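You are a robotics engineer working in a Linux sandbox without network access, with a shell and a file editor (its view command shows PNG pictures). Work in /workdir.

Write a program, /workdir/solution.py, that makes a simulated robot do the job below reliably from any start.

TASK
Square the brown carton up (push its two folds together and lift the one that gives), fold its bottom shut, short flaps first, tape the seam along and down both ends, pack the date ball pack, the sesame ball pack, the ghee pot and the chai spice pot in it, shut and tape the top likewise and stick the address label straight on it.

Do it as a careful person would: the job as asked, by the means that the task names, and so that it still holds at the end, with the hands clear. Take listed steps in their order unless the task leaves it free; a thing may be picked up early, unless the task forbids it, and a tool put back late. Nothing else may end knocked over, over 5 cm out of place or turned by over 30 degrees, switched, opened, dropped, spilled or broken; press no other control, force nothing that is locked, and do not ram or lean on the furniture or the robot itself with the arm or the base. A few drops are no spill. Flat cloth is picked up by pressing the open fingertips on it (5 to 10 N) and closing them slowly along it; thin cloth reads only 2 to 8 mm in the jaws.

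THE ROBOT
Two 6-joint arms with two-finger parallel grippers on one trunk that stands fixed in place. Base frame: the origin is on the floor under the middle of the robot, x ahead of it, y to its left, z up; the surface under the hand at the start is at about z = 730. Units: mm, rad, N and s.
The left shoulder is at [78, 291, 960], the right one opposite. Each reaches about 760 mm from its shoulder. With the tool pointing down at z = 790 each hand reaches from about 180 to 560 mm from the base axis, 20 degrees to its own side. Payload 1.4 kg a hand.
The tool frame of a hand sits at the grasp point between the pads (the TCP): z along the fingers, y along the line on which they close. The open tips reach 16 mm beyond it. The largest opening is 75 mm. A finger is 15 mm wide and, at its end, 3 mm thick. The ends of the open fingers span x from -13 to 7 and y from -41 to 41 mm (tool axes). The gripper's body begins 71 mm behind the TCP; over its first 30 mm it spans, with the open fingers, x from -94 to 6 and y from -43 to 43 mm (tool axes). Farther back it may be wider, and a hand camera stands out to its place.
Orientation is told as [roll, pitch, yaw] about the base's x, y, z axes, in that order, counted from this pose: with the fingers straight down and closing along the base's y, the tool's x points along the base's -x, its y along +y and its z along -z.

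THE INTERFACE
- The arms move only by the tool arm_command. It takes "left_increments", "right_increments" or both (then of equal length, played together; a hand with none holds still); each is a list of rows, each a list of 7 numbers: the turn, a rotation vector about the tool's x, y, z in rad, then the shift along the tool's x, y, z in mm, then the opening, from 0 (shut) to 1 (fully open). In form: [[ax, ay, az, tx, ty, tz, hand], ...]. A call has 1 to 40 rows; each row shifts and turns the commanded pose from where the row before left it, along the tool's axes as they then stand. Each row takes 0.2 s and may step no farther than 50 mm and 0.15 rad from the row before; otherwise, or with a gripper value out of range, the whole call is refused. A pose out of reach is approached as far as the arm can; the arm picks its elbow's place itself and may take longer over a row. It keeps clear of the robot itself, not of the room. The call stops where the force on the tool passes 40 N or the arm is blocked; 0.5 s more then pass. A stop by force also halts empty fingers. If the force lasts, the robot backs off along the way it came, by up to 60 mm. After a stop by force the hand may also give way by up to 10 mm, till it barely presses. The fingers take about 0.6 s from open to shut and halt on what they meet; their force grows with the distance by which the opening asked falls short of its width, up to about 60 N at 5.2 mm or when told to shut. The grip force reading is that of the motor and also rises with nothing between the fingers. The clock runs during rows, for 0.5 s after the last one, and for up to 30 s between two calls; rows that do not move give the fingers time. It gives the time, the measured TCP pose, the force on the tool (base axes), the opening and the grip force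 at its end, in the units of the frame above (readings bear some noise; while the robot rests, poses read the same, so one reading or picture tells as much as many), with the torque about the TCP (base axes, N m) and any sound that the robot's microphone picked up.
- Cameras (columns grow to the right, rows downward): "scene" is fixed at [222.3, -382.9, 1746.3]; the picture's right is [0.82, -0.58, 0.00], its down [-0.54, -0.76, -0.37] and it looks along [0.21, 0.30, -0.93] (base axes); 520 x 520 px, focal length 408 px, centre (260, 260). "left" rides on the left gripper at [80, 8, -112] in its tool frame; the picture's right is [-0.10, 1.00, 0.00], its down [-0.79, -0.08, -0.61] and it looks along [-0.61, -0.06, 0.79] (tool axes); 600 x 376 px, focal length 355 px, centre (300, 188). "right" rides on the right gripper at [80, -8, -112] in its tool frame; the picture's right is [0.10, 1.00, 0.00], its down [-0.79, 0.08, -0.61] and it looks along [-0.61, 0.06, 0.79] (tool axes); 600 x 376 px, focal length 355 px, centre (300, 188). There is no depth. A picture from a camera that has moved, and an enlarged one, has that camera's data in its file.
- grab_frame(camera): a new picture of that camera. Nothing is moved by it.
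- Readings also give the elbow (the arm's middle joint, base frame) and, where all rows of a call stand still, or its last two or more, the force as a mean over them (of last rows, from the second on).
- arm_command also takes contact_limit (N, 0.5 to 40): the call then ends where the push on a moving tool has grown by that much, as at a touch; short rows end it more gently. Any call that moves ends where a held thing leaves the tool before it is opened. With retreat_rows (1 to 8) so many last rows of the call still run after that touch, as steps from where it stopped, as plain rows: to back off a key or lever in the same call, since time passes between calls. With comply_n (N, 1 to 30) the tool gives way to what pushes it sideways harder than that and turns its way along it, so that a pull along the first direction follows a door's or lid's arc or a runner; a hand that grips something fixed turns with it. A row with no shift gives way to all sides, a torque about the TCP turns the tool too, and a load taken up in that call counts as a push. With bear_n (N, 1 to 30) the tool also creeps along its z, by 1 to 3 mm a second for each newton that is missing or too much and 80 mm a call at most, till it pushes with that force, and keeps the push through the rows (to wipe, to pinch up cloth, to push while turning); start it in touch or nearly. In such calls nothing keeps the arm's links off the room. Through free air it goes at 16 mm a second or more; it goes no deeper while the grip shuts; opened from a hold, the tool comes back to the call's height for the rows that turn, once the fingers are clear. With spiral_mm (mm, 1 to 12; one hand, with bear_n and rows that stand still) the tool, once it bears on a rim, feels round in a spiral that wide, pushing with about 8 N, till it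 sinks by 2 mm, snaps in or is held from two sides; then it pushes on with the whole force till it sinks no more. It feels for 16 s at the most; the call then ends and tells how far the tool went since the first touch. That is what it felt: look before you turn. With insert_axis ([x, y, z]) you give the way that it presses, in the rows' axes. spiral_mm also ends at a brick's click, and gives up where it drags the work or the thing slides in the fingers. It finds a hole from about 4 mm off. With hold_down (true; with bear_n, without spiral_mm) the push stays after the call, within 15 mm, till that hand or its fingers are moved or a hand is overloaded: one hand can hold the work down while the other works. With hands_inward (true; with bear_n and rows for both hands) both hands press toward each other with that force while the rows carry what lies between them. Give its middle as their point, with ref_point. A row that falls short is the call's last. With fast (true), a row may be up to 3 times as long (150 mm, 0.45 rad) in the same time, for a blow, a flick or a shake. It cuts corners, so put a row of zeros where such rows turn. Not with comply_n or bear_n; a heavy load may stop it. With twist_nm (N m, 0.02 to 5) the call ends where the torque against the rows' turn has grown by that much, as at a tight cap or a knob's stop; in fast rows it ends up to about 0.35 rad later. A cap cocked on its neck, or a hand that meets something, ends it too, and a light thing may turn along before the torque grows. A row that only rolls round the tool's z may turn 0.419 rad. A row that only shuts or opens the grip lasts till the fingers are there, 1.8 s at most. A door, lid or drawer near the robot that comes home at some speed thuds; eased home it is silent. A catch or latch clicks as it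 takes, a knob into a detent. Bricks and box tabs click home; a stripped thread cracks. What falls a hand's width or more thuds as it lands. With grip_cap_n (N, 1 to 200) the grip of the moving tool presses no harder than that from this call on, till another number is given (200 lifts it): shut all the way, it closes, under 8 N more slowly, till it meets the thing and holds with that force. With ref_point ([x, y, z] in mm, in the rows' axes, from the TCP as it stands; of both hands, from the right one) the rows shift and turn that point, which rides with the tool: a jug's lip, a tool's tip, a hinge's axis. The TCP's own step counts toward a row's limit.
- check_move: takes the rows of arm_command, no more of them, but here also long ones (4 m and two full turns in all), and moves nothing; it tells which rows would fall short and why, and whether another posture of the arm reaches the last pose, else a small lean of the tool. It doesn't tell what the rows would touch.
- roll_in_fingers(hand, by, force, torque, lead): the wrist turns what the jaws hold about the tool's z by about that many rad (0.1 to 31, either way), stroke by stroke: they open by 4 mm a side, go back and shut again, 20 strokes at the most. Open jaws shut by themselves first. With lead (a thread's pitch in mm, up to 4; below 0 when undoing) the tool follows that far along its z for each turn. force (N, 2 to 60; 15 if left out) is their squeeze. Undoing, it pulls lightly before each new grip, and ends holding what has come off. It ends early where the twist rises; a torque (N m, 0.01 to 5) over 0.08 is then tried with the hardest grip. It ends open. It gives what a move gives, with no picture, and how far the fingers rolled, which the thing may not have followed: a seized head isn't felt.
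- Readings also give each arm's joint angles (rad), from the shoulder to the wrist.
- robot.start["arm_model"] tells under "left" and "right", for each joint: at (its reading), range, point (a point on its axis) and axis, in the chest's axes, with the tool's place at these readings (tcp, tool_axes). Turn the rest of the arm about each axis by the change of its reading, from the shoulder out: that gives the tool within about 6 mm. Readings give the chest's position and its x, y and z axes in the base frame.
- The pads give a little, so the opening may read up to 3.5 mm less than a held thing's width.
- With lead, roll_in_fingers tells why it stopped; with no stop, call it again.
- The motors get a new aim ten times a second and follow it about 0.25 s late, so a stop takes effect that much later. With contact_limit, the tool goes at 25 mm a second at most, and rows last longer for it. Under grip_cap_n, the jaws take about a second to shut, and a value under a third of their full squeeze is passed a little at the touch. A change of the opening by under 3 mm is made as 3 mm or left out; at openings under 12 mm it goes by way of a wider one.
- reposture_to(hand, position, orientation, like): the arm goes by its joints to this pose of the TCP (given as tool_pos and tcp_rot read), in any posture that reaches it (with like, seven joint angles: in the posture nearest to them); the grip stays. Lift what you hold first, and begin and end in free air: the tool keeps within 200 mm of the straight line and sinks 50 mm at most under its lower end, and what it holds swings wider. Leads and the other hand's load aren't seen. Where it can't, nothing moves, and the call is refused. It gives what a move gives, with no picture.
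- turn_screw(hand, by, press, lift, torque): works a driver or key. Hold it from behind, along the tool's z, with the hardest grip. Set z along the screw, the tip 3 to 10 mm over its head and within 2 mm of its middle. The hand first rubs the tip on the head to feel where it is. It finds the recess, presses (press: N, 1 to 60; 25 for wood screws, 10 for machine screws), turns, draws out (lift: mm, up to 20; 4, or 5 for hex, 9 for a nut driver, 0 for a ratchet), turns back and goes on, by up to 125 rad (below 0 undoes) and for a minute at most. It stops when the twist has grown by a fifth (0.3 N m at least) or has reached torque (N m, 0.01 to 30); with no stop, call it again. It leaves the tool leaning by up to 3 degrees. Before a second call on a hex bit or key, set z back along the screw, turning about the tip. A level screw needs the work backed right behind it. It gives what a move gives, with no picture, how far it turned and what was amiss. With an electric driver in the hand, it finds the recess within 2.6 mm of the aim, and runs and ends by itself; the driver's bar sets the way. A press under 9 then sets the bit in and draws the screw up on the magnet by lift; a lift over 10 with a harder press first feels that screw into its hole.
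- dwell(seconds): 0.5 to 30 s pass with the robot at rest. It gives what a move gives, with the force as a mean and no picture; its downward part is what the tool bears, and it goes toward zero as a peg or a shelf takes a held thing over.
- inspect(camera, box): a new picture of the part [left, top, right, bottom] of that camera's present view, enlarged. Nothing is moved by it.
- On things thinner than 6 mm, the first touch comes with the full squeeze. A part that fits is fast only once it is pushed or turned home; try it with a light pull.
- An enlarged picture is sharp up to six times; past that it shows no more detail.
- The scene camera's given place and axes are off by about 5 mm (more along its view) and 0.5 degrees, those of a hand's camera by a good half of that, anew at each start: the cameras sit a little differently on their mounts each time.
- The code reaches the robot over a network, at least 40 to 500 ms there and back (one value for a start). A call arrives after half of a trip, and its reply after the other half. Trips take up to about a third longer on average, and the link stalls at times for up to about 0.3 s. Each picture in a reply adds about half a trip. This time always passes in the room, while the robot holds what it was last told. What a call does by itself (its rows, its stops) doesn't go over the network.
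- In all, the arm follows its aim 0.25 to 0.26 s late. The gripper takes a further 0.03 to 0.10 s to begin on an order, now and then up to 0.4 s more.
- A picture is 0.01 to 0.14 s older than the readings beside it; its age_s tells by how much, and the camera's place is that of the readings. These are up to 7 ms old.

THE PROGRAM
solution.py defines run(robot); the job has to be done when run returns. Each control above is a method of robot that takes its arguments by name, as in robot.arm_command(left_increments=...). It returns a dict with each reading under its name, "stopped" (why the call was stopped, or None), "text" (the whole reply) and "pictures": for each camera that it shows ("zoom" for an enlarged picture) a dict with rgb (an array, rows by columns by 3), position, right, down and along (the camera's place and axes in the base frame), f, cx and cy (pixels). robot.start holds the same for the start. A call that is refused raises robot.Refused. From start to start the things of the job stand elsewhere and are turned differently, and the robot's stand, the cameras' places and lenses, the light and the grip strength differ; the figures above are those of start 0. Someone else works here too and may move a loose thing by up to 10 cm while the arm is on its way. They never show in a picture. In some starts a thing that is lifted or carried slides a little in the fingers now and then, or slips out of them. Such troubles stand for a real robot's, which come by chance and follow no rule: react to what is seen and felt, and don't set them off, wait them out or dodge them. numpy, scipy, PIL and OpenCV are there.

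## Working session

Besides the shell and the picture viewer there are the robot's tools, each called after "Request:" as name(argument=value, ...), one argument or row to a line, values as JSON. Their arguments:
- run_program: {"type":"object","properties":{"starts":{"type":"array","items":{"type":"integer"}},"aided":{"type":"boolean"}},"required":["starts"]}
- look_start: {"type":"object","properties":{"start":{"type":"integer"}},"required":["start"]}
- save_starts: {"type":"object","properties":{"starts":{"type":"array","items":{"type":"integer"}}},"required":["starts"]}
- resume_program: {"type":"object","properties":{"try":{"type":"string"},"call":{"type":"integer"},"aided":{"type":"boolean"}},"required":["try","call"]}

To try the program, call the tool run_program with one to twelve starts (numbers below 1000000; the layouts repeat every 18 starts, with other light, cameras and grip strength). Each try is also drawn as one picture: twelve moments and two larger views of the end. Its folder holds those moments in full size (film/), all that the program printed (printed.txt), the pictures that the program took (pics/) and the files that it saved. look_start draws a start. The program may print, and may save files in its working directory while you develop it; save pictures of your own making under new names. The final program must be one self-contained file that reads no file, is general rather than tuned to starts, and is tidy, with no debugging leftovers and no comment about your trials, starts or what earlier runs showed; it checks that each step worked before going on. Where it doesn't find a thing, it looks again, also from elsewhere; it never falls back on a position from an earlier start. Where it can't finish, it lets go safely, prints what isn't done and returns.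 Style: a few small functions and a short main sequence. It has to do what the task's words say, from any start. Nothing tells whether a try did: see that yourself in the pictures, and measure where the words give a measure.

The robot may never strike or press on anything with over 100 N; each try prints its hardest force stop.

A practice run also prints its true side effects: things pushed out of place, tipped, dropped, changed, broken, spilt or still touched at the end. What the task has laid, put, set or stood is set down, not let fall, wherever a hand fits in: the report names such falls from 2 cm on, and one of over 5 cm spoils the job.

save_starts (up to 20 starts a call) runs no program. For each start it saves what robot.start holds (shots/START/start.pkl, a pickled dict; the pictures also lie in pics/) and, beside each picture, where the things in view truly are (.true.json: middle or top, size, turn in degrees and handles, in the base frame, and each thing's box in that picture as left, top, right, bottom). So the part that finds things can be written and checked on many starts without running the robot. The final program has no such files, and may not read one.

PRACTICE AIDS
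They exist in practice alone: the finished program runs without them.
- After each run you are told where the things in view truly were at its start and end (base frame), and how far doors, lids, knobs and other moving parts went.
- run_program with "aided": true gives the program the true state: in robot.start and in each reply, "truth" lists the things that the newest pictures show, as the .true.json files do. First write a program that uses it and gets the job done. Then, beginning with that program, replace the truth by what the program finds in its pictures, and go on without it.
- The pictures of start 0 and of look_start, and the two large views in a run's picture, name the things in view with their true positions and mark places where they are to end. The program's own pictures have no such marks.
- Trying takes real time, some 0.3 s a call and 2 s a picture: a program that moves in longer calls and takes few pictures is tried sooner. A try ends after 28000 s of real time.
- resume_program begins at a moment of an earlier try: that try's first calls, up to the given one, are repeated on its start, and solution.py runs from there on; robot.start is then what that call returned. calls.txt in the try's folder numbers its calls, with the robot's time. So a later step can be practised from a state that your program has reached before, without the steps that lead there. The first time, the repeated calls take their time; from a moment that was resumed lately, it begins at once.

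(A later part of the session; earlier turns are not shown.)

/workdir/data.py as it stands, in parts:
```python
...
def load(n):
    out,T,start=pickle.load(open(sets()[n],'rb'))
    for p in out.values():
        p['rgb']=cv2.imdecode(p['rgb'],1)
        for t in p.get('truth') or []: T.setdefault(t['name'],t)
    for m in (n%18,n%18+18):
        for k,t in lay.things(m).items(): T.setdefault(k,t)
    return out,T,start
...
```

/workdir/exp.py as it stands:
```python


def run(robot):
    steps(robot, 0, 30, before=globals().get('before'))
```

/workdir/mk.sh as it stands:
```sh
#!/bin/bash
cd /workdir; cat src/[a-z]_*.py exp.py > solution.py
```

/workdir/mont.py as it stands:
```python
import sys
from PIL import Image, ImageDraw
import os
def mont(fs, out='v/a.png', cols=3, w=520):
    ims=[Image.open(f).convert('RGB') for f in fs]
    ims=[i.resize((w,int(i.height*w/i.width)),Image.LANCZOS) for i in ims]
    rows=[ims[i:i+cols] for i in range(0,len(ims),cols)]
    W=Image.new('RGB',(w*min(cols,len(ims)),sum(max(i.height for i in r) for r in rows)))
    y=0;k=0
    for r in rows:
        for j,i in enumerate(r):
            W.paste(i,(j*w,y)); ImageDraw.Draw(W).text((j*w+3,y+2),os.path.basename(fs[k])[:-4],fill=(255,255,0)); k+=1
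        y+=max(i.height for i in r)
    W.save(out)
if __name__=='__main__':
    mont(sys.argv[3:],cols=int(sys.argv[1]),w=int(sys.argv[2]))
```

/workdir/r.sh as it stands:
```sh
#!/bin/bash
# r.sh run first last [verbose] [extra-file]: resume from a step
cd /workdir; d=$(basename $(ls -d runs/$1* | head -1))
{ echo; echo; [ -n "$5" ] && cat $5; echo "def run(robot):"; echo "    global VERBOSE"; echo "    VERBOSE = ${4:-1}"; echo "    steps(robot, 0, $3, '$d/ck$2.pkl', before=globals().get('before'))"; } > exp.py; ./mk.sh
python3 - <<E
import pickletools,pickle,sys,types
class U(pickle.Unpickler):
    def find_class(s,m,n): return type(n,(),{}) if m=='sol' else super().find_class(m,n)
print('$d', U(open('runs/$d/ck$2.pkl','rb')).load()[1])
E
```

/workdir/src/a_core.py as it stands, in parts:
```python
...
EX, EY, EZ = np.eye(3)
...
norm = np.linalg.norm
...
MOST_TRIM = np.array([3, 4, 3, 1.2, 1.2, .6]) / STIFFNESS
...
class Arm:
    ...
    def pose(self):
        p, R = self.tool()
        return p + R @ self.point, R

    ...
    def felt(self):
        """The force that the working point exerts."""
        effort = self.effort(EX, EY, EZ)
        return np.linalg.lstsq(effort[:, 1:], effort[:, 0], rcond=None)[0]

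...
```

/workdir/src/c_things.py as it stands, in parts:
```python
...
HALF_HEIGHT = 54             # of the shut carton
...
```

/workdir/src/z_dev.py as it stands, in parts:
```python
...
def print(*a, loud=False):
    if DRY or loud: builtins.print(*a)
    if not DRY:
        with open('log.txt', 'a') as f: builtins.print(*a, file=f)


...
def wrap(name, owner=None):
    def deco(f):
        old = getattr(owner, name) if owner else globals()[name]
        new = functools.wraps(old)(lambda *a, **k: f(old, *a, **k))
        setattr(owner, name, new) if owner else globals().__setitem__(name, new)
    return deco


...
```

```bash
cd /workdir && cat src/a_core.py
```

```text
"""Square up, tape, pack, seal and label a carton with two arms. Units: mm, N, degrees unless noted."""
import contextlib
import functools
import itertools
import re

import cv2
import numpy as np
from scipy.optimize import least_squares
from scipy.sparse.csgraph import dijkstra
from scipy.spatial import KDTree
from scipy.spatial.distance import cdist
from scipy.spatial.transform import Rotation


class Failed(Exception):
    """A step did not work out."""


# ---------------------------------------------------------------- geometry

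EX, EY, EZ = np.eye(3)
DOWN = np.diag([-1., 1., -1.])
norm = np.linalg.norm


def dot(a, b):
    return (a * b).sum(-1)


def unit(v):
    return v / norm(v, axis=-1, keepdims=True)


def rot(vector):
    return Rotation.from_rotvec(vector).as_matrix()


def rotvec(R):
    return Rotation.from_matrix(R).as_rotvec()


def Rx(angle):
    return rot(np.multiply.outer(np.radians(angle), EX))


def Ry(angle):
    return rot(np.multiply.outer(np.radians(angle), EY))


def Rz(angle):
    return rot(np.multiply.outer(np.radians(angle), EZ))


def arc(angle, a, b):
    """The direction that lies `angle` from a toward b."""
    return np.cos(np.radians(angle)) * a + np.sin(np.radians(angle)) * b


def heading(v):
    return np.degrees(np.arctan2(v[1], v[0]))


def frame(x, z):
    return np.column_stack([x, np.cross(z, x), z])


def grid(*values):
    """Every combination, as one array for each list of values."""
    return np.array(list(itertools.product(*values)), float).T


def box(centre, size, R=np.eye(3)):
    return np.array(centre, float), np.array(size, float) / 2, R


def camera_axes(picture):
    return np.column_stack([picture['right'], picture['down'], picture['along']])


def gaps(balls, boxes, others=()):
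    """Distance of each ball (x, y, z, radius) from the nearest box or other ball."""
    points = balls[..., :3].reshape(-1, 3).T.astype(np.float32)
    best = np.full(points.shape[1], 500, np.float32)
    for centre, half, R in boxes:
        out = abs(np.float32(R.T) @ points - np.float32(centre @ R)[:, None]) - np.float32(half)[:, None]
        best = np.minimum(best, np.sqrt((np.maximum(out, 0) ** 2).sum(0)) + np.minimum(out.max(0), 0))
    others = np.reshape(others, (-1, 4))
    for radius in np.unique(others[:, 3]):
        near = KDTree(others[others[:, 3] == radius, :3]).query(points.T, distance_upper_bound=radius + 110)[0]
        best = np.minimum(best, near - radius)
    return best.reshape(balls.shape[:-1]) - balls[..., 3]


# ---------------------------------------------------------------- arm model (joint angles in rad)

Q_LOW = np.array([-2.583, -1.535, .42, -1.535, .2, -2.059])
Q_HIGH = np.array([3.019, 2.059, 2.85, 1.535, 2.94, 2.059])
STIFFNESS = np.array([80, 80, 80, 10, 10, 10.])          # N m / rad of the joint servos
FRICTION = np.array([.4, .6, .6, .08, .05, .04])         # N m
FLEX = np.radians([.04, .04, .02, .4, .7, .7])           # per N m, unseen by the encoders
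BACKLASH = np.radians([0, 0, 0, .15, .15, 0])
MOST_TRIM = np.array([3, 4, 3, 1.2, 1.2, .6]) / STIFFNESS
TIP, KNUCKLE, CAMERA = np.array([[-3, 0, 16], [-44, 0, -166.3], [88, 0, -120]])      # in the tool frame


def shoulder(side):
    return np.array([60, 300 * side, 960.])


def chain(side, q):
    """Tool position and axes, and each joint's point and axis."""
    q0, q1, q2, q3, q4, q5 = np.degrees(np.moveaxis(q, -1, 0))[..., None]
    out = arc(-side * q0, EX, EY)
    across, up = np.cross(EZ, out), EZ + 0 * out
    fore, hand, swing = q1 + q2 - 90, q1 + q2 + q3 - 90, side * (q4 - 90)
    base = shoulder(side) + 0 * out
    elbow = base + 20 * out + 264 * arc(q1, up, out)
    wrist = elbow + 245 * arc(fore, out, -up) + 60 * arc(fore, up, out)
    ahead, above = arc(hand, out, -up), arc(hand, up, out)
    knuckle = wrist + 74 * ahead
    z = arc(swing, ahead, across)
    y = arc(-side * q5, arc(swing, across, -ahead), above)
    x = np.cross(y, z)
    return (knuckle + 166.3 * z + 44 * x, np.stack([x, y, z], -1),
            np.stack([base, base + 20 * out, elbow, wrist, knuckle, knuckle], -2),
            np.stack([-side * up, across, across, across, side * above, -side * z], -2))


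def solve(side, p, R):
    """Joint angles for tool poses."""
    x, z = R[..., 0], R[..., 2]
    knuckle = p + R @ KNUCKLE - shoulder(side)
    out = unit(knuckle * [1, 1, 0])
    pitch = np.arctan2(-z[..., 2], dot(z, out))
    r, h = dot(knuckle, out) - 20 - 74 * np.cos(pitch), knuckle[..., 2] + 74 * np.sin(pitch)
    span = np.hypot(r, h)
    q1 = np.arctan2(r, h) - np.arccos(np.clip((264 ** 2 + span ** 2 - 245 ** 2 - 60 ** 2) / (528 * span), -1, 1))
    fore = np.arctan2(264 * np.cos(q1) - h, r - 264 * np.sin(q1)) + np.arctan2(60, 245)
    level = -arc(np.degrees(pitch)[..., None], EZ, out)
    return np.stack([-side * np.arctan2(out[..., 1], out[..., 0]), q1, fore - q1 + np.pi / 2, pitch - fore,
                     np.pi / 2 + side * np.arcsin(np.clip(dot(z, np.cross(EZ, out)), -1, 1)),
                     -side * np.arctan2(dot(np.cross(level, x), z), dot(level, x))], -1)


def torques(links, force, at):
    """Joint torques of a force that acts at a point of the tool."""
    p, R, points, axes = links
    return dot(np.cross((p + R @ at)[..., None, :] - points, np.asarray(force)[..., None, :]), axes) / 1000


def own_weight(links):
    _, R, points, axes = links
    middles = [*np.moveaxis(points[..., 1:, :] + points[..., [2, 3, 4, 5, 5], :], -2, 0) / 2]
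    middles[4] = middles[4] + 80 * R[..., 2]
    return sum(dot(np.cross(c[..., None, :] - points, -9.81e-3 * mass * EZ), axes) * (np.arange(6) <= k + 1)
               for k, (mass, c) in enumerate(zip((1.2, 1., .45, .4, .7), middles)))


def hand_balls(opening):
    """The gripper and its camera as balls in the tool frame."""
    finger = ((14, 2, -11), (6, 3, -19), (-4, 4, -28), (-16, 5, -39), (-30, 7, -52), (-46, 9, -72), (-60, 11, -94))
    return np.array([(x, s * (opening / 2 + r), z, r) for z, r, back in finger for s in (1, -1)
                     for x in np.linspace(5 - r, back + r, 2 - back // 36)]
                    + [(x, y, -85, 17) for x in (-80, -56, -32, -8) for y in (-29, 0, 29)]
                    + [(-44, 0, -120, 36), (-44, 0, -150, 36), (*CAMERA, 22)]
                    + [(x, 0, -125, 9) for x in (5, 25, 45, 62)], float)


def link_balls(side, q):
    _, _, points, axes = chain(side, q)
    shares = ((1, .25), (1, .6), (2, 0), (2, .25), (2, .5), (2, .75), (3, 0), (3, .5), (4, 0))
    motor = .1 * points[..., 3, :] + .9 * points[..., 4, :] + 66 * side * axes[..., 4, :]
    centres = np.stack([(1 - k) * points[..., i, :] + k * points[..., i + 1, :] for i, k in shares] + [motor], -2)
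    return np.concatenate([centres, np.full(centres.shape[:-1] + (1,), 44.)], -1)


class Arm:
    """One arm. `goal` is the true pose wanted of its working `point`, which is to push with `force`."""

    def __init__(self, hand, reply):
        self.hand, self.side = hand, 1 if hand == 'left' else -1
        self.errors = np.zeros(17)                       # joint offsets, base shift and tilt, camera shift and turn
        self.point, self.grip = TIP, 1.
        self.empty()
        self.read(reply)
        self.restart()
        (p, R), picture = self.reading, reply['pictures'][hand]
        self.mount = (picture['position'] - p) @ R, R.T @ camera_axes(picture)

    def read(self, reply):
        self.q = np.delete(reply[self.hand + '_joint angles'], 2)
        self.reading = (np.array(reply[self.hand + '_tool_pos'], float),
                        Rotation.from_euler('xyz', reply[self.hand + '_tcp_rot']).as_matrix() @ DOWN)
        self.opening = reply[self.hand + '_opening']

    def restart(self):
        """Go on from where the arm stands, as the robot does after a stop."""
        self.command, self.force, self.trim = self.reading, np.zeros(3), np.zeros(6)
        self.goal = self.pose()

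    def hold(self, thing, at, turn):
        """Note that the TCP holds a thing at this point of it, with these axes."""
        balls = thing.balls()
        self.load, self.grasp = thing, (at, turn)
        self.held = np.column_stack([(balls[:, :3] - at) @ turn, balls[:, 3]])
        self.mass, self.centre = thing.mass, (thing.heavy - at) @ turn

    def empty(self):
        self.load, self.held, self.mass, self.centre = None, np.zeros((0, 4)), 0, np.zeros(3)

    def strain(self, links, force):
        return torques(links, -9.81 * self.mass * EZ, self.centre) - torques(links, force, self.point)

    def bend(self, q, force):
        links = chain(self.side, q)
        load = own_weight(links) + self.strain(links, force)
        return self.errors[:6] + FLEX * load + BACKLASH * np.tanh(load / .1)

    def tool(self, q=None):
        """The true tool pose at these joint readings."""
        q = self.q if q is None else q
        p, R = chain(self.side, q + self.bend(q, self.force))[:2]
        tilt, base = rot([*self.errors[9:11], 0]), shoulder(self.side)
        return (p - base) @ tilt.T + base + self.errors[6:9], tilt @ R

    def camera(self, tcp, R):
        return tcp + R @ (self.mount[0] + self.errors[11:14]), R @ rot(self.errors[14:]) @ self.mount[1]

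    def pose(self):
        p, R = self.tool()
        return p + R @ self.point, R

    def correct(self, bear=np.zeros(3)):
        """Trim the command by what the point misses of its goal, except the way it bears on something."""
        miss = self.goal[0] - self.pose()[0]
        rest = (miss @ bear) * bear
        trim = self.trim + .7 * (self.motors(self.goal[0] - rest, self.goal[1], self.force)[0] - self.q)
        self.trim = trim / max(1, abs(trim / MOST_TRIM).max())
        return norm(miss - rest)

    def use(self, point):
        """Work with another point of the tool."""
        p, R = self.goal
        self.goal, self.point = (p + R @ (np.array(point) - self.point), R), np.array(point, float)

    def motors(self, p, R, force):
        """Joint readings at a true pose of the working point, and the command that holds it there."""
        tilt, base = rot([*self.errors[9:11], 0]), shoulder(self.side)
        q = solve(self.side, (p - R @ self.point - base - self.errors[6:9]) @ tilt + base, tilt.T @ R)
        seen = q - self.bend(q, force)
        return seen, seen - self.strain(chain(self.side, q), force) / STIFFNESS

    def aim(self, p, R, force):
        command = self.motors(p, R, force)[1] + self.trim
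        return chain(self.side, np.clip(command, Q_LOW + .004, Q_HIGH - .004))[:2]

    def effort(self, *ways):
        """The servos' torques beyond the load, and those of a newton along each of these ways; in units of joint friction."""
        links = chain(self.side, self.q)
        torque = STIFFNESS * (solve(self.side, *self.command) - self.q) + self.strain(links, np.zeros(3))
        return np.column_stack([torque, *(torques(links, way, self.point) for way in ways)]) / FRICTION[:, None]

    def felt(self):
        """The force that the working point exerts."""
        effort = self.effort(EX, EY, EZ)
        return np.linalg.lstsq(effort[:, 1:], effort[:, 0], rcond=None)[0]

    def margin(self, p, R, force=np.zeros(3)):
        """How far (rad) poses are from the arm's limits."""
        both = np.stack(self.motors(p, R, force))
        off_shoulder = [norm((p + R @ (part - self.point) - shoulder(self.side))[..., :2], axis=-1) / 200 - .6 for part in (KNUCKLE, CAMERA)]
        stretch = 1.1 * (both[..., 2].min(0) - .24) ** 2 - .035
        return np.min([np.minimum(both - Q_LOW, Q_HIGH - both).min((0, -1)), *off_shoulder, stretch], 0)

    def shape(self, grip=None):
        return np.vstack([hand_balls(75 * (self.grip if grip is None else grip)), self.held])

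    def balls(self, p, R, grip=None):
        """The arm with its load, at poses of the working point."""
        shape, tcp = self.shape(grip), p - R @ self.point
        hand = tcp[..., None, :] + shape[:, :3] @ np.swapaxes(R, -1, -2)
        hand = np.concatenate([hand, np.broadcast_to(shape[:, 3:], hand.shape[:-1] + (1,))], -1)
        return np.concatenate([hand, link_balls(self.side, solve(self.side, tcp, R))], -2)

    def room(self, p, R, force, grip=None):
        """The arm where it is, and where its command lies as it pushes; the robot guards the latter."""
        tcp, turn = chain(self.side, solve(self.side, p - R @ self.point, R) - np.subtract(*self.motors(p, R, force)))[:2]
        return np.concatenate([self.balls(p, R, grip), self.balls(tcp + turn @ self.point, turn, grip)], -2)

    def slack(self, R, p, boxes, force=np.zeros(3), others=(), grip=None, **_):
        """Clearance beyond a safety distance that shrinks to a touch at the working point."""
        reach = norm(self.shape(grip)[:, :3] - self.point, axis=1)
        wanted = np.append(np.clip(.2 * reach - 9, -9, 10), [15] * 10)
        slack = (gaps(self.balls(p, R, grip), boxes) - wanted).min(-1)
        return np.minimum(slack, gaps(self.room(p, R, force, grip), (), others).min(-1) - 22) if len(others) else slack


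# ---------------------------------------------------------------- planning

TURNS = np.array([Rz(way) @ Ry(-tilt) @ Rz(yaw - way) @ DOWN for tilt in range(0, 78, 7) for yaw in range(-180, 180, 15)
                  for way in np.linspace(0, 360, int(tilt * .55) + 1, endpoint=False)])


def risk(margin, slack):
    return 1000 * np.maximum(.02 - margin, 0) + 80 * np.maximum(.12 - margin, 0) + 3 * np.maximum(.3 - margin, 0) \
        + np.maximum(-slack, 0) + np.maximum(10 - slack, 0) / 10


def apart(A, B):
    """Angles (rad) between all rotations of two sets."""
    return np.arccos(np.clip((np.float32(A.reshape(-1, 9) @ B.reshape(-1, 9).T) - 1) / 2, -1, 1))


def orient(arm, ways, turns=TURNS, steady=3.):
    """Give each waypoint (p, force, grip, boxes, others) the tool axes that keep clear and within reach.

    A waypoint may bring its own `turns`, with a `p` and a `cost` for each, and the `axes` in which the tool
    is to stay steady. Returns the cost of the choice."""
    total, layers = None, []
    for way in ways:
        Rs, force = way.get('turns', turns), way.get('force', np.zeros(3))
        ps = np.broadcast_to(way['p'], (len(Rs), 3))
        margin, cost = arm.margin(ps, Rs, force), np.broadcast_to(way.get('cost', 0), len(Rs))
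        fit = np.argsort(-margin)[:max(20, (margin > .03).sum())]
        ps, Rs = ps[fit], Rs[fit]
        cost = cost[fit] + risk(margin[fit], arm.slack(**dict(way, p=ps, R=Rs)))
        cost = cost + norm(np.subtract(*arm.motors(ps, Rs, force)), axis=-1) * 3
        best = np.argsort(cost)[:900]
        ps, Rs, cost, links = ps[best], Rs[best], cost[best], None
        local = way.get('axes', np.eye(3)).T @ Rs
        if layers:
            turn = apart(local, before)
            swerve = cdist(ps - way['p'].reshape(-1, 3).mean(0), layers[-1][0] - middle) / 100
            steps = total + steady * (turn + 4 * turn ** 2 + swerve + 4 * swerve ** 2)
            links, cost = steps.argmin(1), cost + steps.min(1)
        total, middle, before = cost, way['p'].reshape(-1, 3).mean(0), local
        layers.append((ps, Rs, links))
    i = total.argmin()
    for way, (ps, Rs, links) in zip(ways[::-1], layers[::-1]):
        way['p'], way['R'], i = ps[i], Rs[i], None if links is None else links[i]
    return total.min()


def route(arm, p, R, boxes, others):
    """Waypoints to a pose, straight in joint space between detours that keep clear of everything."""
    poses = [arm.goal, (p, R)]
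    for at, turn in poses[:2]:
        back, home = -turn[:, 2], unit((shoulder(arm.side) - at) * [1, 1, 0])
        poses += [(at + d * v, turn) for d in (40, 90, 160) for v in (EZ, back, EZ + home, back + EZ)]
    poses += [(shoulder(arm.side) + Rz(way) @ [r, 0, z], Rz(way) @ Ry(-tilt) @ Rz(roll) @ DOWN)
              for way in range(-60, 61, 20) for r, z, tilt in ((330, 0, 20), (420, 130, 55)) for roll in (-70, 0, 70)]
    at, turn = map(np.array, zip(*poses))
    nodes = solve(arm.side, at - turn @ arm.point, turn)[(arm.margin(at, turn) > .03) | (np.arange(len(at)) < 2)]
    length = norm((nodes[:, None] - nodes) * [500, 400, 300, 250, 200, 130], axis=-1)
    cost, legs = length + 40, {}
    for _ in range(250):
        before, path = dijkstra(cost, indices=0, return_predecessors=True)[1], [1]
        while path[0]:
            path.insert(0, before[path[0]])
        unknown = [leg for leg in zip(path, path[1:]) if leg not in legs]
        for i, j in unknown:
            tcp, turn = chain(arm.side, np.linspace(nodes[i], nodes[j], int(length[i, j] / 14) + 2)[1:])[:2]
            at = tcp + turn @ arm.point
            balls = arm.balls(at, turn)
            gap = np.minimum(gaps(balls, boxes).min(-1), gaps(balls, (), others).min(-1))
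            cost[i, j] += (np.maximum(28 - gap, 0) ** 2 / 6 + 300 * np.maximum(5 - gap, 0)
                           + 3000 * np.maximum(-arm.margin(at, turn), 0)).sum()
            legs[i, j] = [dict(p=a, R=b) for a, b in zip(at[::-3], turn[::-3])][::-1]
        if not unknown:
            break
    return [way for leg in zip(path, path[1:]) for way in legs[leg]]
```

```bash
cd /workdir && ls runs | tail -12; for s in 257 250 251; do echo "== $s"; grep -n "tape\|FAILED\|!!" runs/103_start$s*/log.txt | cut -c1-330 | head -30; done
```

```text
102_start248
102_start250
102_start251
103_start245
103_start250
103_start251
103_start253
103_start254
103_start255
103_start257
103_start258
103_start260
== 257
14:  see 78 tape g sure 3.3 [ 482 -570  759    1] moved [ 62 -20   0   1]
28:  see 144 tape g sure 2.4 [ 483 -568  759    2] moved [1 2 0 1]
30:  see 164 tape g sure 2.4 [ 414 -477  759   25] moved [5 7 0 0]
31:#3 lay the tape gun ready @139 t364 cpu 6 m 0.35 s 999 g 33 
74:  see 433 tape g sure 2.3 [ 410 -484  759   25] moved [-4 -7  0  0]
78:  !! 452 stopped in row 1 (left hand): the arm was blocked (hand on something outside); the commanded pose is now the measured one
79:  !! 454 stopped in row 15 (left hand): the arm was blocked (hand on something outside); the commanded pose is now the measured one
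80:  !! 456 stopped in row 13 (left hand): the arm was blocked (hand on something outside); the commanded pose is now the measured one
81:  FAILED #10 @457 a hand is held up ['tape_seam:1689', 'follow:800']
85:Trouble while trying to tape the bottom: a hand is held up
88:  see 478 tape g sure 2.4 [ 411 -482  759   25] moved [0 0 0 0]
92:  FAILED #10 @583 a hand is held up ['tape_seam:1698', 'follow:800']
96:Trouble while trying to tape the bottom: a hand is held up
97:  tape  R-127,-45 R-124,-31 R-123,-8 R-96,9 R-84,11 R-45,11 R-20,11 R-19,11 RR16,12 R36,12 RR73,12 R101,13 S79,37
100:  see 605 tape g sure 2.4 [ 410 -480  759   26] moved [0 1 0 1]
104:  !! 634 stopped in row 3 (left hand): the arm was blocked (hand on something outside); the commanded pose is now the measured one
105:  FAILED #10 @727 a hand is held up ['tape_seam:1698', 'follow:800']
109:Trouble while trying to tape the bottom: a hand is held up
110:  tape  R-139,-32 R-137,-16 R-91,11 SR-56,11 R-100,11 R-82,12 R-76,11 R-44,11 R-18,11 RR13,12 R42,13 RR67,12 R114,-12 R80,10
111:  !! 740 right hand out of reach, approached as far as the arm can: row 1 (row 1: the arm can't take that pose from this posture; short by 0.0 mm and 0.052 rad
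114:  see 749 tape g sure 2.4 [ 415 -478  759   26] moved [1 1 0 0]
118:  !! 776 stopped in row 3 (left hand): the arm was blocked (hand on something outside); the commanded pose is now the measured one
119:  FAILED #10 @872 a hand is held up ['tape_seam:1698', 'follow:800']
123:#10 tape the bottom @427 t1504 cpu 36 m 0.13 s -0l[438  23 912] g 18  rips 43 snaps 3
== 250
14:  see 75 tape g sure 2.4 [ 436 -667  759   -1] moved [  16 -117    0   -1]
20:  see 84 tape g sure 1.3 [ 436 -665  759    0] moved [0 2 0 1]
22:  see 104 tape g sure 1.1 [ 430 -693  759    0] moved [1 1 0 1]
31:  see 164 tape g sure 1.2 [ 429 -693  759    1] moved [-1  0  0  1]
33:  see 185 tape g sure 1.8 [ 357 -585  759   21] moved [1 0 0 1]
34:#3 lay the tape gun ready @159 t448 cpu 6 m 0.08 s 999 g 38 
60:  FAILED #9 @440 a hand is held up ['fold_shut:1528', 'fold_far_flap:1512', 'follow:800']
72:  see 474 tape g sure 1.7 [ 358 -586  759   20] moved [ 1  0  0 -1]
76:  FAILED #10 @523 a hand is held up ['tape_seam:1692', 'follow:800']
80:Trouble while trying to tape the bottom: a hand is held up
81:  tape  R-124,-46 R-125,-32 R-124,-11 R-118,-26
83:  see 545 tape g sure 1.7 [ 358 -585  759   22] moved [0 2 0 2]
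87:  tape  S-197,-15 R-129,-47 R-129,-31 R-130,-8 R-101,10 R-87,9 R-43,9 R-18,9 RR14,8 R36,8 R38,9 RR73,8 R100,8 R117,-13 R116,-30 R116,-52 R116,-46 R116,-49 S220,-7
88:#10 tape the bottom @448 t1400 cpu 26 m 0.12 s 5 g 10r[ 506 -349 1086]  rips 23 snaps 2
134:  !! 886 left hand out of reach, approached as far as the arm can: row 38 (row 38: the arm would meet the robot's body; short by 7.0 mm and 0.0 rad)
160:  see 1042 tape g sure 1.8 [ 361 -585  759   23] moved [2 2 0 1]
168:  FAILED #18 @1090 a hand is held up ['tape_seam:1692', 'follow:800']
176:Trouble while trying to tape the top: a hand is held up
177:  tape  R-123,-47 R-121,-32 R-122,-10
186:  see 1131 tape g sure 1.7 [ 361 -584  759   24] moved [1 2 0 1]
194:  tape  S-194,27 R-128,-46 R-127,-34 R-127,-8 R-101,9 R-83,9 R-40,9 R-25,9 RR13,8 R36,8 R74,8 R73,9 R96,9 R125,-13 R125,-31 R126,-49 S220,-5
195:#18 tape the top @1036 t2578 cpu 26 m 0.08 s 3 g 11  rips 19 snaps 2
196:  see 1243 tape g sure 1.7 [ 362 -583  759   26] moved [0 3 0 2]
198:  see 1264 tape g sure 1.0 [ 438 -666  759    0] moved [2 1 0 1]
199:#19 put the tape gun back @1238 t2620 cpu 5 m 0.15 s 999 g 50 
== 251
14:  see 76 tape g sure 2.5 [ 450 -627  759   15] moved [ 30 -77   0  15]
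28:  see 141 tape g sure 1.2 [ 448 -629  759   16] moved [-2 -2  0  1]
30:  see 159 tape g sure 2.2 [ 377 -510  759   21] moved [ 3 -2  0  1]
31:#3 lay the tape gun ready @136 t386 cpu 6 m 0.27 s 999 g 34 
64:  see 432 tape g sure 1.9 [ 377 -509  759   19] moved [ 0  0  0 -2]
68:  tape  R-125,-47 R-125,-31 R-126,-11 R-118,10 R-82,11 R-42,11 R-19,11 RR15,11 R34,10 RR73,11 RR98,11 R124,-12 R124,-28 R123,-47 S221,-4
69:#10 tape the bottom @406 t1144 cpu 20 m 0.11 s 6 g 26  rips 17 snaps 1
162:  !! 919 stopped in row 3 (left hand): the arm was blocked; the commanded pose is now the measured one
164:  see 929 tape g sure 2.3 [ 378 -511  759   19] moved [ 0 -1  0 -1]
172:  FAILED #18 @1023 a hand is held up ['tape_seam:1698', 'follow:800']
180:Trouble while trying to tape the top: a hand is held up
181:  tape  R-125,-47 R-125,-30 R-125,-10 R-102,12 R-83,13 R-43,13 R-20,13 RR18,12 R41,13 RR75,13 RR103,12
183:  see 1044 tape g sure 2.2 [ 379 -511  759   18] moved [ 2 -1  0 -1]
191:  tape  S-115,258 R-132,-46 R-133,-34 R-133,-9 R-101,12 R-85,12 R-40,13 R-24,12 RR18,12 R41,13 RR78,11 R112,8 R120,-35 S224,8
192:#18 tape the top @904 t2377 cpu 31 m 0.07 s 8 g 22  rips 28 snaps 2
193:  see 1213 tape g sure 2.4 [ 378 -512  759   19] moved [ 0 -3  0  1]
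195:  see 1237 tape g sure 1.1 [ 447 -629  759   15] moved [-3 -3  0  1]
196:#19 put the tape gun back @1208 t2421 cpu 5 m 0.21 s 999 g 49 
```

```bash
cd /workdir && sed -n 84,123p runs/103_start257/log.txt | cut -c1-260; ls runs/103_start257/*.pkl | grep ck; grep -n "class Gun\|tape gun" src/c_things.py | head; sed -n 1,60p src/c_things.py
```

```text
  T 458 f457 c[ 453 -107  856] d[6 6 0] r[0 0 0] w87.5 up[89 96 72 70] dn[0 ? ? -0]
Trouble while trying to tape the bottom: a hand is held up
  see 473 carton sure 2.5 [ 456 -100  856  138] moved [-6  6  0  1]
  T 473  c[449 -99 855] d[ 6  4 -1] r[ 0  1 -1] w87.6 up[89 ? ? 52] dn[0 ? ? ?]
  see 478 tape g sure 2.4 [ 411 -482  759   25] moved [0 0 0 0]
  grip 487 21.8 tilt 14 az 25 yaw -155 e [ 0.4  0.6 -0.4]
  see 494 carton sure 1.8 [ 455 -100  856  137] moved [-1  0  0 -1]
  T 494  c[449 -98 856] d[5 3 0] r[0 0 0] w87.6 up[89 96 53 52] dn[0 ? 1 ?]
  FAILED #10 @583 a hand is held up ['tape_seam:1698', 'follow:800']
    583  l [435.    9.6 915.6] e [2.5 1.5 3.6] [-0.3 -1.1  0.4] F [  2.5  -5.4 -12.4] o 0.0
    583  r [389.4 -52.  920.3] e [ 26.3 -38.7  41.2] [-3.4 -6.8 -3.6] F [  6.8  -1.6 -13.4] o 21.8
  T 584 f583 c[ 459 -101  856] d[-4 -1  0] r[ 0  0 -4] w87.5 up[90 96 90 90] dn[0 ? ? 0]
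Trouble while trying to tape the bottom: a hand is held up
  tape  R-127,-45 R-124,-31 R-123,-8 R-96,9 R-84,11 R-45,11 R-20,11 R-19,11 RR16,12 R36,12 RR73,12 R101,13 S79,37
  see 600 carton sure 2.4 [454 -85 856 135] moved [-2 14  0 -2]
  T 600  c[448 -85 856] d[4 4 0] r[0 0 0] w87.5 up[90 ? ? 90] dn[-0 ? ? ?]
  see 605 tape g sure 2.4 [ 410 -480  759   26] moved [0 1 0 1]
  grip 614 21.8 tilt 14 az 26 yaw -154 e [-0.   0.2 -1. ]
  see 621 carton sure 1.8 [455 -85 856 134] moved [2 0 0 0]
  T 621  c[448 -84 856] d[5 4 0] r[0 0 1] w87.5 up[90 96 90 90] dn[-0 ? 1 ?]
  !! 634 stopped in row 3 (left hand): the arm was blocked (hand on something outside); the commanded pose is now the measured one
  FAILED #10 @727 a hand is held up ['tape_seam:1698', 'follow:800']
    727  l [438.5  22.9 918.7] e [ 0.9 -0.5  6.7] [-0.8 -0.2  0.1] F [  1.5  -3.9 -11.1] o 0.0
    727  r [391.3 -36.5 920. ] e [ 24.1 -41.9  40.9] [-3.8 -6.4 -3.5] F [  6.7  -2.1 -13.7] o 21.8
  T 728 f727 c[454 -96 856] d[-7  9  0] r[0 0 2] w87.4 up[90 96 90 90] dn[-0 ? ? 0]
Trouble while trying to tape the bottom: a hand is held up
  tape  R-139,-32 R-137,-16 R-91,11 SR-56,11 R-100,11 R-82,12 R-76,11 R-44,11 R-18,11 RR13,12 R42,13 RR67,12 R114,-12 R80,10
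  !! 740 right hand out of reach, approached as far as the arm can: row 1 (row 1: the arm can't take that pose from this posture; short by 0.0 mm and 0.052 rad
  see 744 carton sure 2.2 [460 -98 856 136] moved [  5 -13   0   2]
  T 744  c[453 -97 856] d[6 4 0] r[ 0  0 -1] w87.4 up[90 ? ? 90] dn[-0 ? ? ?]
  see 749 tape g sure 2.4 [ 415 -478  759   26] moved [1 1 0 0]
  grip 760 21.8 tilt 14 az 26 yaw -154 e [-1.2  0.5 -2.1]
  see 767 carton sure 1.8 [460 -98 856 135] moved [ 0  0  0 -1]
  T 767  c[454 -96 856] d[5 3 0] r[0 0 1] w87.4 up[90 96 90 90] dn[-0 ? ? ?]
  !! 776 stopped in row 3 (left hand): the arm was blocked (hand on something outside); the commanded pose is now the measured one
  FAILED #10 @872 a hand is held up ['tape_seam:1698', 'follow:800']
    872  l [442.2  11.4 918.1] e [1.8 0.7 6.1] [-0.9 -0.7  0.2] F [  1.5  -4.2 -11.4] o 0.0
    872  r [382.   -9.6 918.2] e [11.5 -1.3 34.3] [ 1.6 -4.6 -0.6] F [  9.8  -3.5 -13.8] o 21.8
  T 873 f872 c[ 458 -108  856] d[-6  9  0] r[0 0 2] w87.5 up[90 96 90 90] dn[-0 ? ? 0]
#10 tape the bottom @427 t1504 cpu 36 m 0.13 s -0l[438  23 912] g 18  rips 43 snaps 3
runs/103_start257/ck0.pkl
runs/103_start257/ck1.pkl
runs/103_start257/ck10.pkl
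runs/103_start257/ck10_1.pkl
runs/103_start257/ck10_2.pkl
runs/103_start257/ck10_3.pkl
runs/103_start257/ck2.pkl
runs/103_start257/ck3.pkl
runs/103_start257/ck4.pkl
runs/103_start257/ck5.pkl
runs/103_start257/ck6.pkl
runs/103_start257/ck7.pkl
runs/103_start257/ck8.pkl
runs/103_start257/ck9.pkl
134:    return Thing('tape gun', TABLE + 29, solids, solid_faces(solids[:1], 'red') + discs, 50, .5, (20, 0, 0))


# ---------------------------------------------------------------- the things

TABLE = 730
WALLS = (112, 76.5)          # from the carton's middle to its end walls and to its long walls
HINGES = (48, 52)            # and to the creases of its short and its long flaps
FLAP = 74
SHORT, LONG = 0, 1
FLAPS = list(itertools.product((1, -1), (SHORT, LONG), (1, -1)))             # end, kind, side
FLAT = 2                     # the angle between the flat carton's walls
HALF_HEIGHT = 54             # of the shut carton


class Thing:
    """A loose thing: the boxes that it fills and the faces that it is known by, in its own frame."""

    def __init__(self, name, z, solids, faces, turn=30, mass=0, heavy=(0, 0, 0)):
        self.name, self.solids, self.faces, self.turn = name, solids, faces, turn
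        self.pose, self.mass, self.heavy = np.array([500, -130, z, 0.]), mass, np.array(heavy, float)

    @property
    def centre(self):
        return self.pose[:3]

    @property
    def axes(self):
        return Rz(self.pose[3])

    @property
    def size(self):
        return 2 * self.solids[0][1]

    def boxes(self):
        return placed(self.solids, self.pose)

    def corners(self):
        return np.vstack([corners for corners, _ in self.faces]) @ Rz(self.pose[3]).T + self.centre

    def balls(self):
        found = []
        for centre, half, _ in self.solids:
            r = min(*half, 18)
            found += [(*(centre + p), r + 2) for p in grid(*(np.linspace(r - h, h - r, int((h - r) / 15 + 1.9)) for h in half)).T]
        return np.array(found)


class Carton(Thing):
    """The squared carton. Its axes run along it, across it and toward the end that is being shut; its walls meet at `angle`."""

    name, turn = 'carton', 30

    def __init__(self, spot, stance, angle, angles, contents=()):
        self.stance, self.angle, self.angles, self.contents = stance, angle, dict(angles), list(contents)
        low = min(corners[:, 2].min() for corners, _ in self.faces) - 2.5 * abs(stance[2, 1])
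        self.pose = np.array([*spot[:2], TABLE - low, spot[-1]])

    def like(self, **changes):
        return Carton(**dict(spot=self.pose, stance=self.stance, angle=self.angle, angles=self.angles, contents=self.contents) | changes)
```

```bash
cd /workdir && python3 mont.py 3 520 runs/103_start257/f583.png runs/103_start257/f727.png runs/103_start257/f872.png runs/103_start250/f523.png runs/103_start250/f1090.png runs/103_start251/f1023.png
```

```text
(no output)
```

View /workdir/v/a.png

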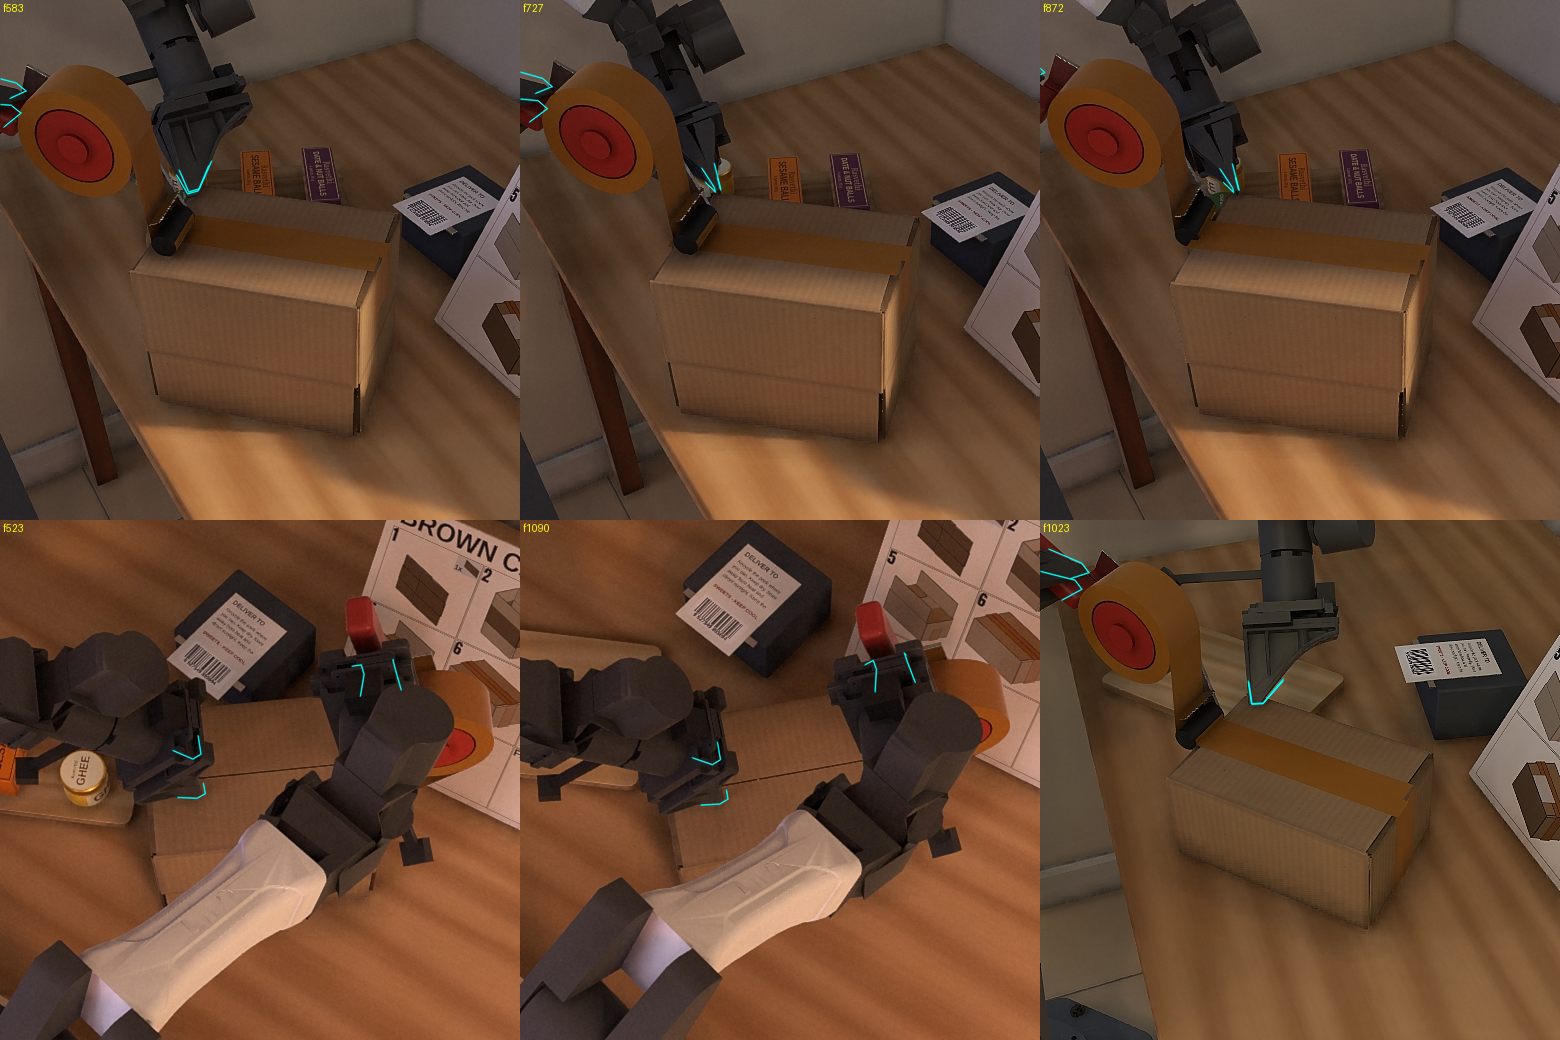

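```bash
cd /workdir && cat > x_tape.py <<'E'
MOST_TRIES = 1
@wrap('move', Bot)
def _(old, bot, plans, *a, **k):
    r = old(bot, plans, *a, **k); a = bot.right
    if a in plans and a.load and a.load.name == 'tape gun' and norm(a.point) > 100 and 'carton' in bot.things:
        c = bot.carton; p, R = a.pose(); f = lambda v: np.round(v, 0).astype(int)
        g = (a.goal[0] - c.centre) @ c.axes - HALF_HEIGHT * EZ; q = (p - c.centre) @ c.axes - HALF_HEIGHT * EZ
        print('   ', bot.robot.n, 'g', f(g), 'at', f(q), 'F', np.round(a.force @ c.axes, 1), 'felt', np.round(a.felt() @ c.axes, 1), 'trim', f'{abs(a.trim / MOST_TRIM).max():.2f}', re.findall(r'\b(rip|snap)\b', bot.robot.last['text']))
    return r
E
./r.sh 103_start257 10_1 10 1 x_tape.py; ./r.sh 103_start250 10 10 1 x_tape.py;  ./r.sh 103_start257 10_1 10 1 x_tape.py; sed -n 120,135p src/c_things.py
```

```text
103_start257 472
103_start250 448
103_start257 472

def ball_pack(name, tint):
    solids = [box((0, 0, 0), (135, 42, 38))]
    return Thing(name, TABLE + 31, solids, solid_faces(solids, tint) + [(rectangle(19 * EZ, 64.5 * EX, 18.5 * EY), None)], 90, .09)


def pot(name, tint, height, mass):
    return Thing(name, TABLE + 12 + height / 2, [box((0, 0, 0), (50, 50, height))], [(disc(height / 2 * EZ, 24), tint)], 0, mass)


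def tape_gun():
    """Its x runs from the handle to the roller, its y toward the roll."""
    solids = [box((-90, -16.5, 2), (126, 21, 33)), box((35, 8, 0), (106, 106, 50)), box((112, -32, 0), (60, 40, 50))]
    discs = [(disc((35.5, 8.5, 24), 55), None), (disc((35.5, 8.5, 24), 38), 'red'), (disc((141.5, -51, 25), 12), None)]
    return Thing('tape gun', TABLE + 29, solids, solid_faces(solids[:1], 'red') + discs, 50, .5, (20, 0, 0))
```

Request:
resume_program(
  try="103_start257",
  call=472,
  aided=true,
)

```text
start 257: the program ran to its end; ended at 1077 s after 112 calls; force stops 0; side effects: post carton back bottom is still touched; post gun is still touched; picture: runs/104_start257/film.png
truly, at the start (base frame, mm): brown carton middle [472.0, -167.0, 732.0], turned -95.0 degrees; date ball pack middle [667.0, 157.0, 761.0], turned -115.0 degrees; brown carton inside top [427.0, -162.0, 808.0], turned -95.0 degrees; sesame ball pack middle [590.0, 194.0, 761.0], turned -115.0 degrees; ghee pot middle [523.0, 275.0, 763.0], turned -115.0 degrees; chai spice pot middle [485.0, 193.0, 761.0], turned -115.0 degrees; address label middle [744.0, -23.0, 805.0], turned -88.0 degrees; brown carton left bottom flap middle [390.0, -124.0, 738.0], turned to 0.0 degrees (shut 90.0, open 0.0); brown carton front bottom flap middle [383.0, -158.0, 732.0], turned to 0.0 degrees (shut 90.0, open 0.0); brown carton left wall middle [475.0, -132.0, 738.0], turned to 2.0 degrees (shut 90.0, open 0.0); brown carton back bottom flap middle [369.0, -307.0, 741.0], turned to 0.0 degrees (shut 90.0, open 0.0); brown carton back wall middle [458.0, -316.0, 741.0], turned to 178.0 degrees (shut 90.0, open 0.0); brown carton right bottom flap middle [370.0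, -343.0, 734.0], turned to -0.0 degrees (shut 90.0, open 0.0); brown carton left top flap middle [559.0, -140.0, 738.0], turned to 0.0 degrees (shut 90.0, open 0.0); brown carton front top flap middle [560.0, -175.0, 732.0], turned to 0.0 degrees (shut 90.0, open 0.0); brown carton right wall middle [454.0, -351.0, 734.0], turned to 2.0 degrees (shut 90.0, open 0.0)
truly, at the end (base frame, mm): brown carton middle [401.0, -150.0, 856.0], turned -46.0 degrees; date ball pack middle [667.0, 157.0, 761.0], turned -115.0 degrees; brown carton inside top [457.0, -97.0, 901.0], turned -46.0 degrees; sesame ball pack middle [590.0, 194.0, 761.0], turned -115.0 degrees; ghee pot middle [523.0, 275.0, 763.0], turned -115.0 degrees; address label middle [744.0, -23.0, 805.0], turned -88.0 degrees; red tape gun middle [303.0, 21.0, 1027.0], turned -45.0 degrees; brown carton left bottom flap middle [407.0, -48.0, 903.0], turned to 90.0 degrees (shut 90.0, open 0.0); brown carton left wall middle [382.0, -19.0, 856.0], turned to 87.4 degrees (shut 90.0, open 0.0); brown carton back bottom flap middle [489.0, -75.0, 907.0], turned to 90.3 degrees (shut 90.0, open 0.0); brown carton back wall middle [517.0, -49.0, 856.0], turned to 92.6 degrees (shut 90.0, open 0.0); brown carton front bottom flap middle [429.0, -124.0, 907.0], turned to 90.2 degrees (shut 90.0, open 0.0); brown carton left top flap middle [382.0, -19.0, 771.0], turned to 0.0 degrees (shut 90.0, open 0.0); brown carton right bottom flap middle [511.0, -152.0, 899.0], turned to 95.9 degrees (shut 90.0, open 0.0); brown carton front top flap middle [402.0, -150.0, 768.0], turned to 1.5 degrees (shut 90.0, open 0.0); brown carton right wall middle [537.0, -181.0, 856.0], turned to 87.4 degrees (shut 90.0, open 0.0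)
truly, parts that move: brown carton left bottom flap turns from 90 (shut) to 0 (open) degrees: 0 at the start, 0 to 107 on the way, 90 at the end; brown carton front bottom flap turns from 90 (shut) to 0 (open) degrees: 0 at the start, -2 to 90.6 on the way, 90.2 at the end; brown carton left wall turns from 90 (shut) to 0 (open) degrees: 2 at the start, 2 to 135 on the way, 87.4 at the end; brown carton back bottom flap turns from 90 (shut) to 0 (open) degrees: 0 at the start, -1.6 to 90.3 on the way, 90.3 at the end; brown carton back wall turns from 90 (shut) to 0 (open) degrees: 178 at the start, 45 to 178 on the way, 92.6 at the end; brown carton right bottom flap turns from 90 (shut) to 0 (open) degrees: -0 at the start, -0 to 164.1 on the way, 95.9 at the end; brown carton left top flap turns from 90 (shut) to 0 (open) degrees: 0 at the start, 0 to 0 on the way, 0 at the end; brown carton front top flap turns from 90 (shut) to 0 (open) degrees: 0 at the start, -1.9 to 2.7 on the way, 1.5 at the end
  FAILED #10 @583 a hand is held up ['tape_seam:1698', 'follow:800']
```

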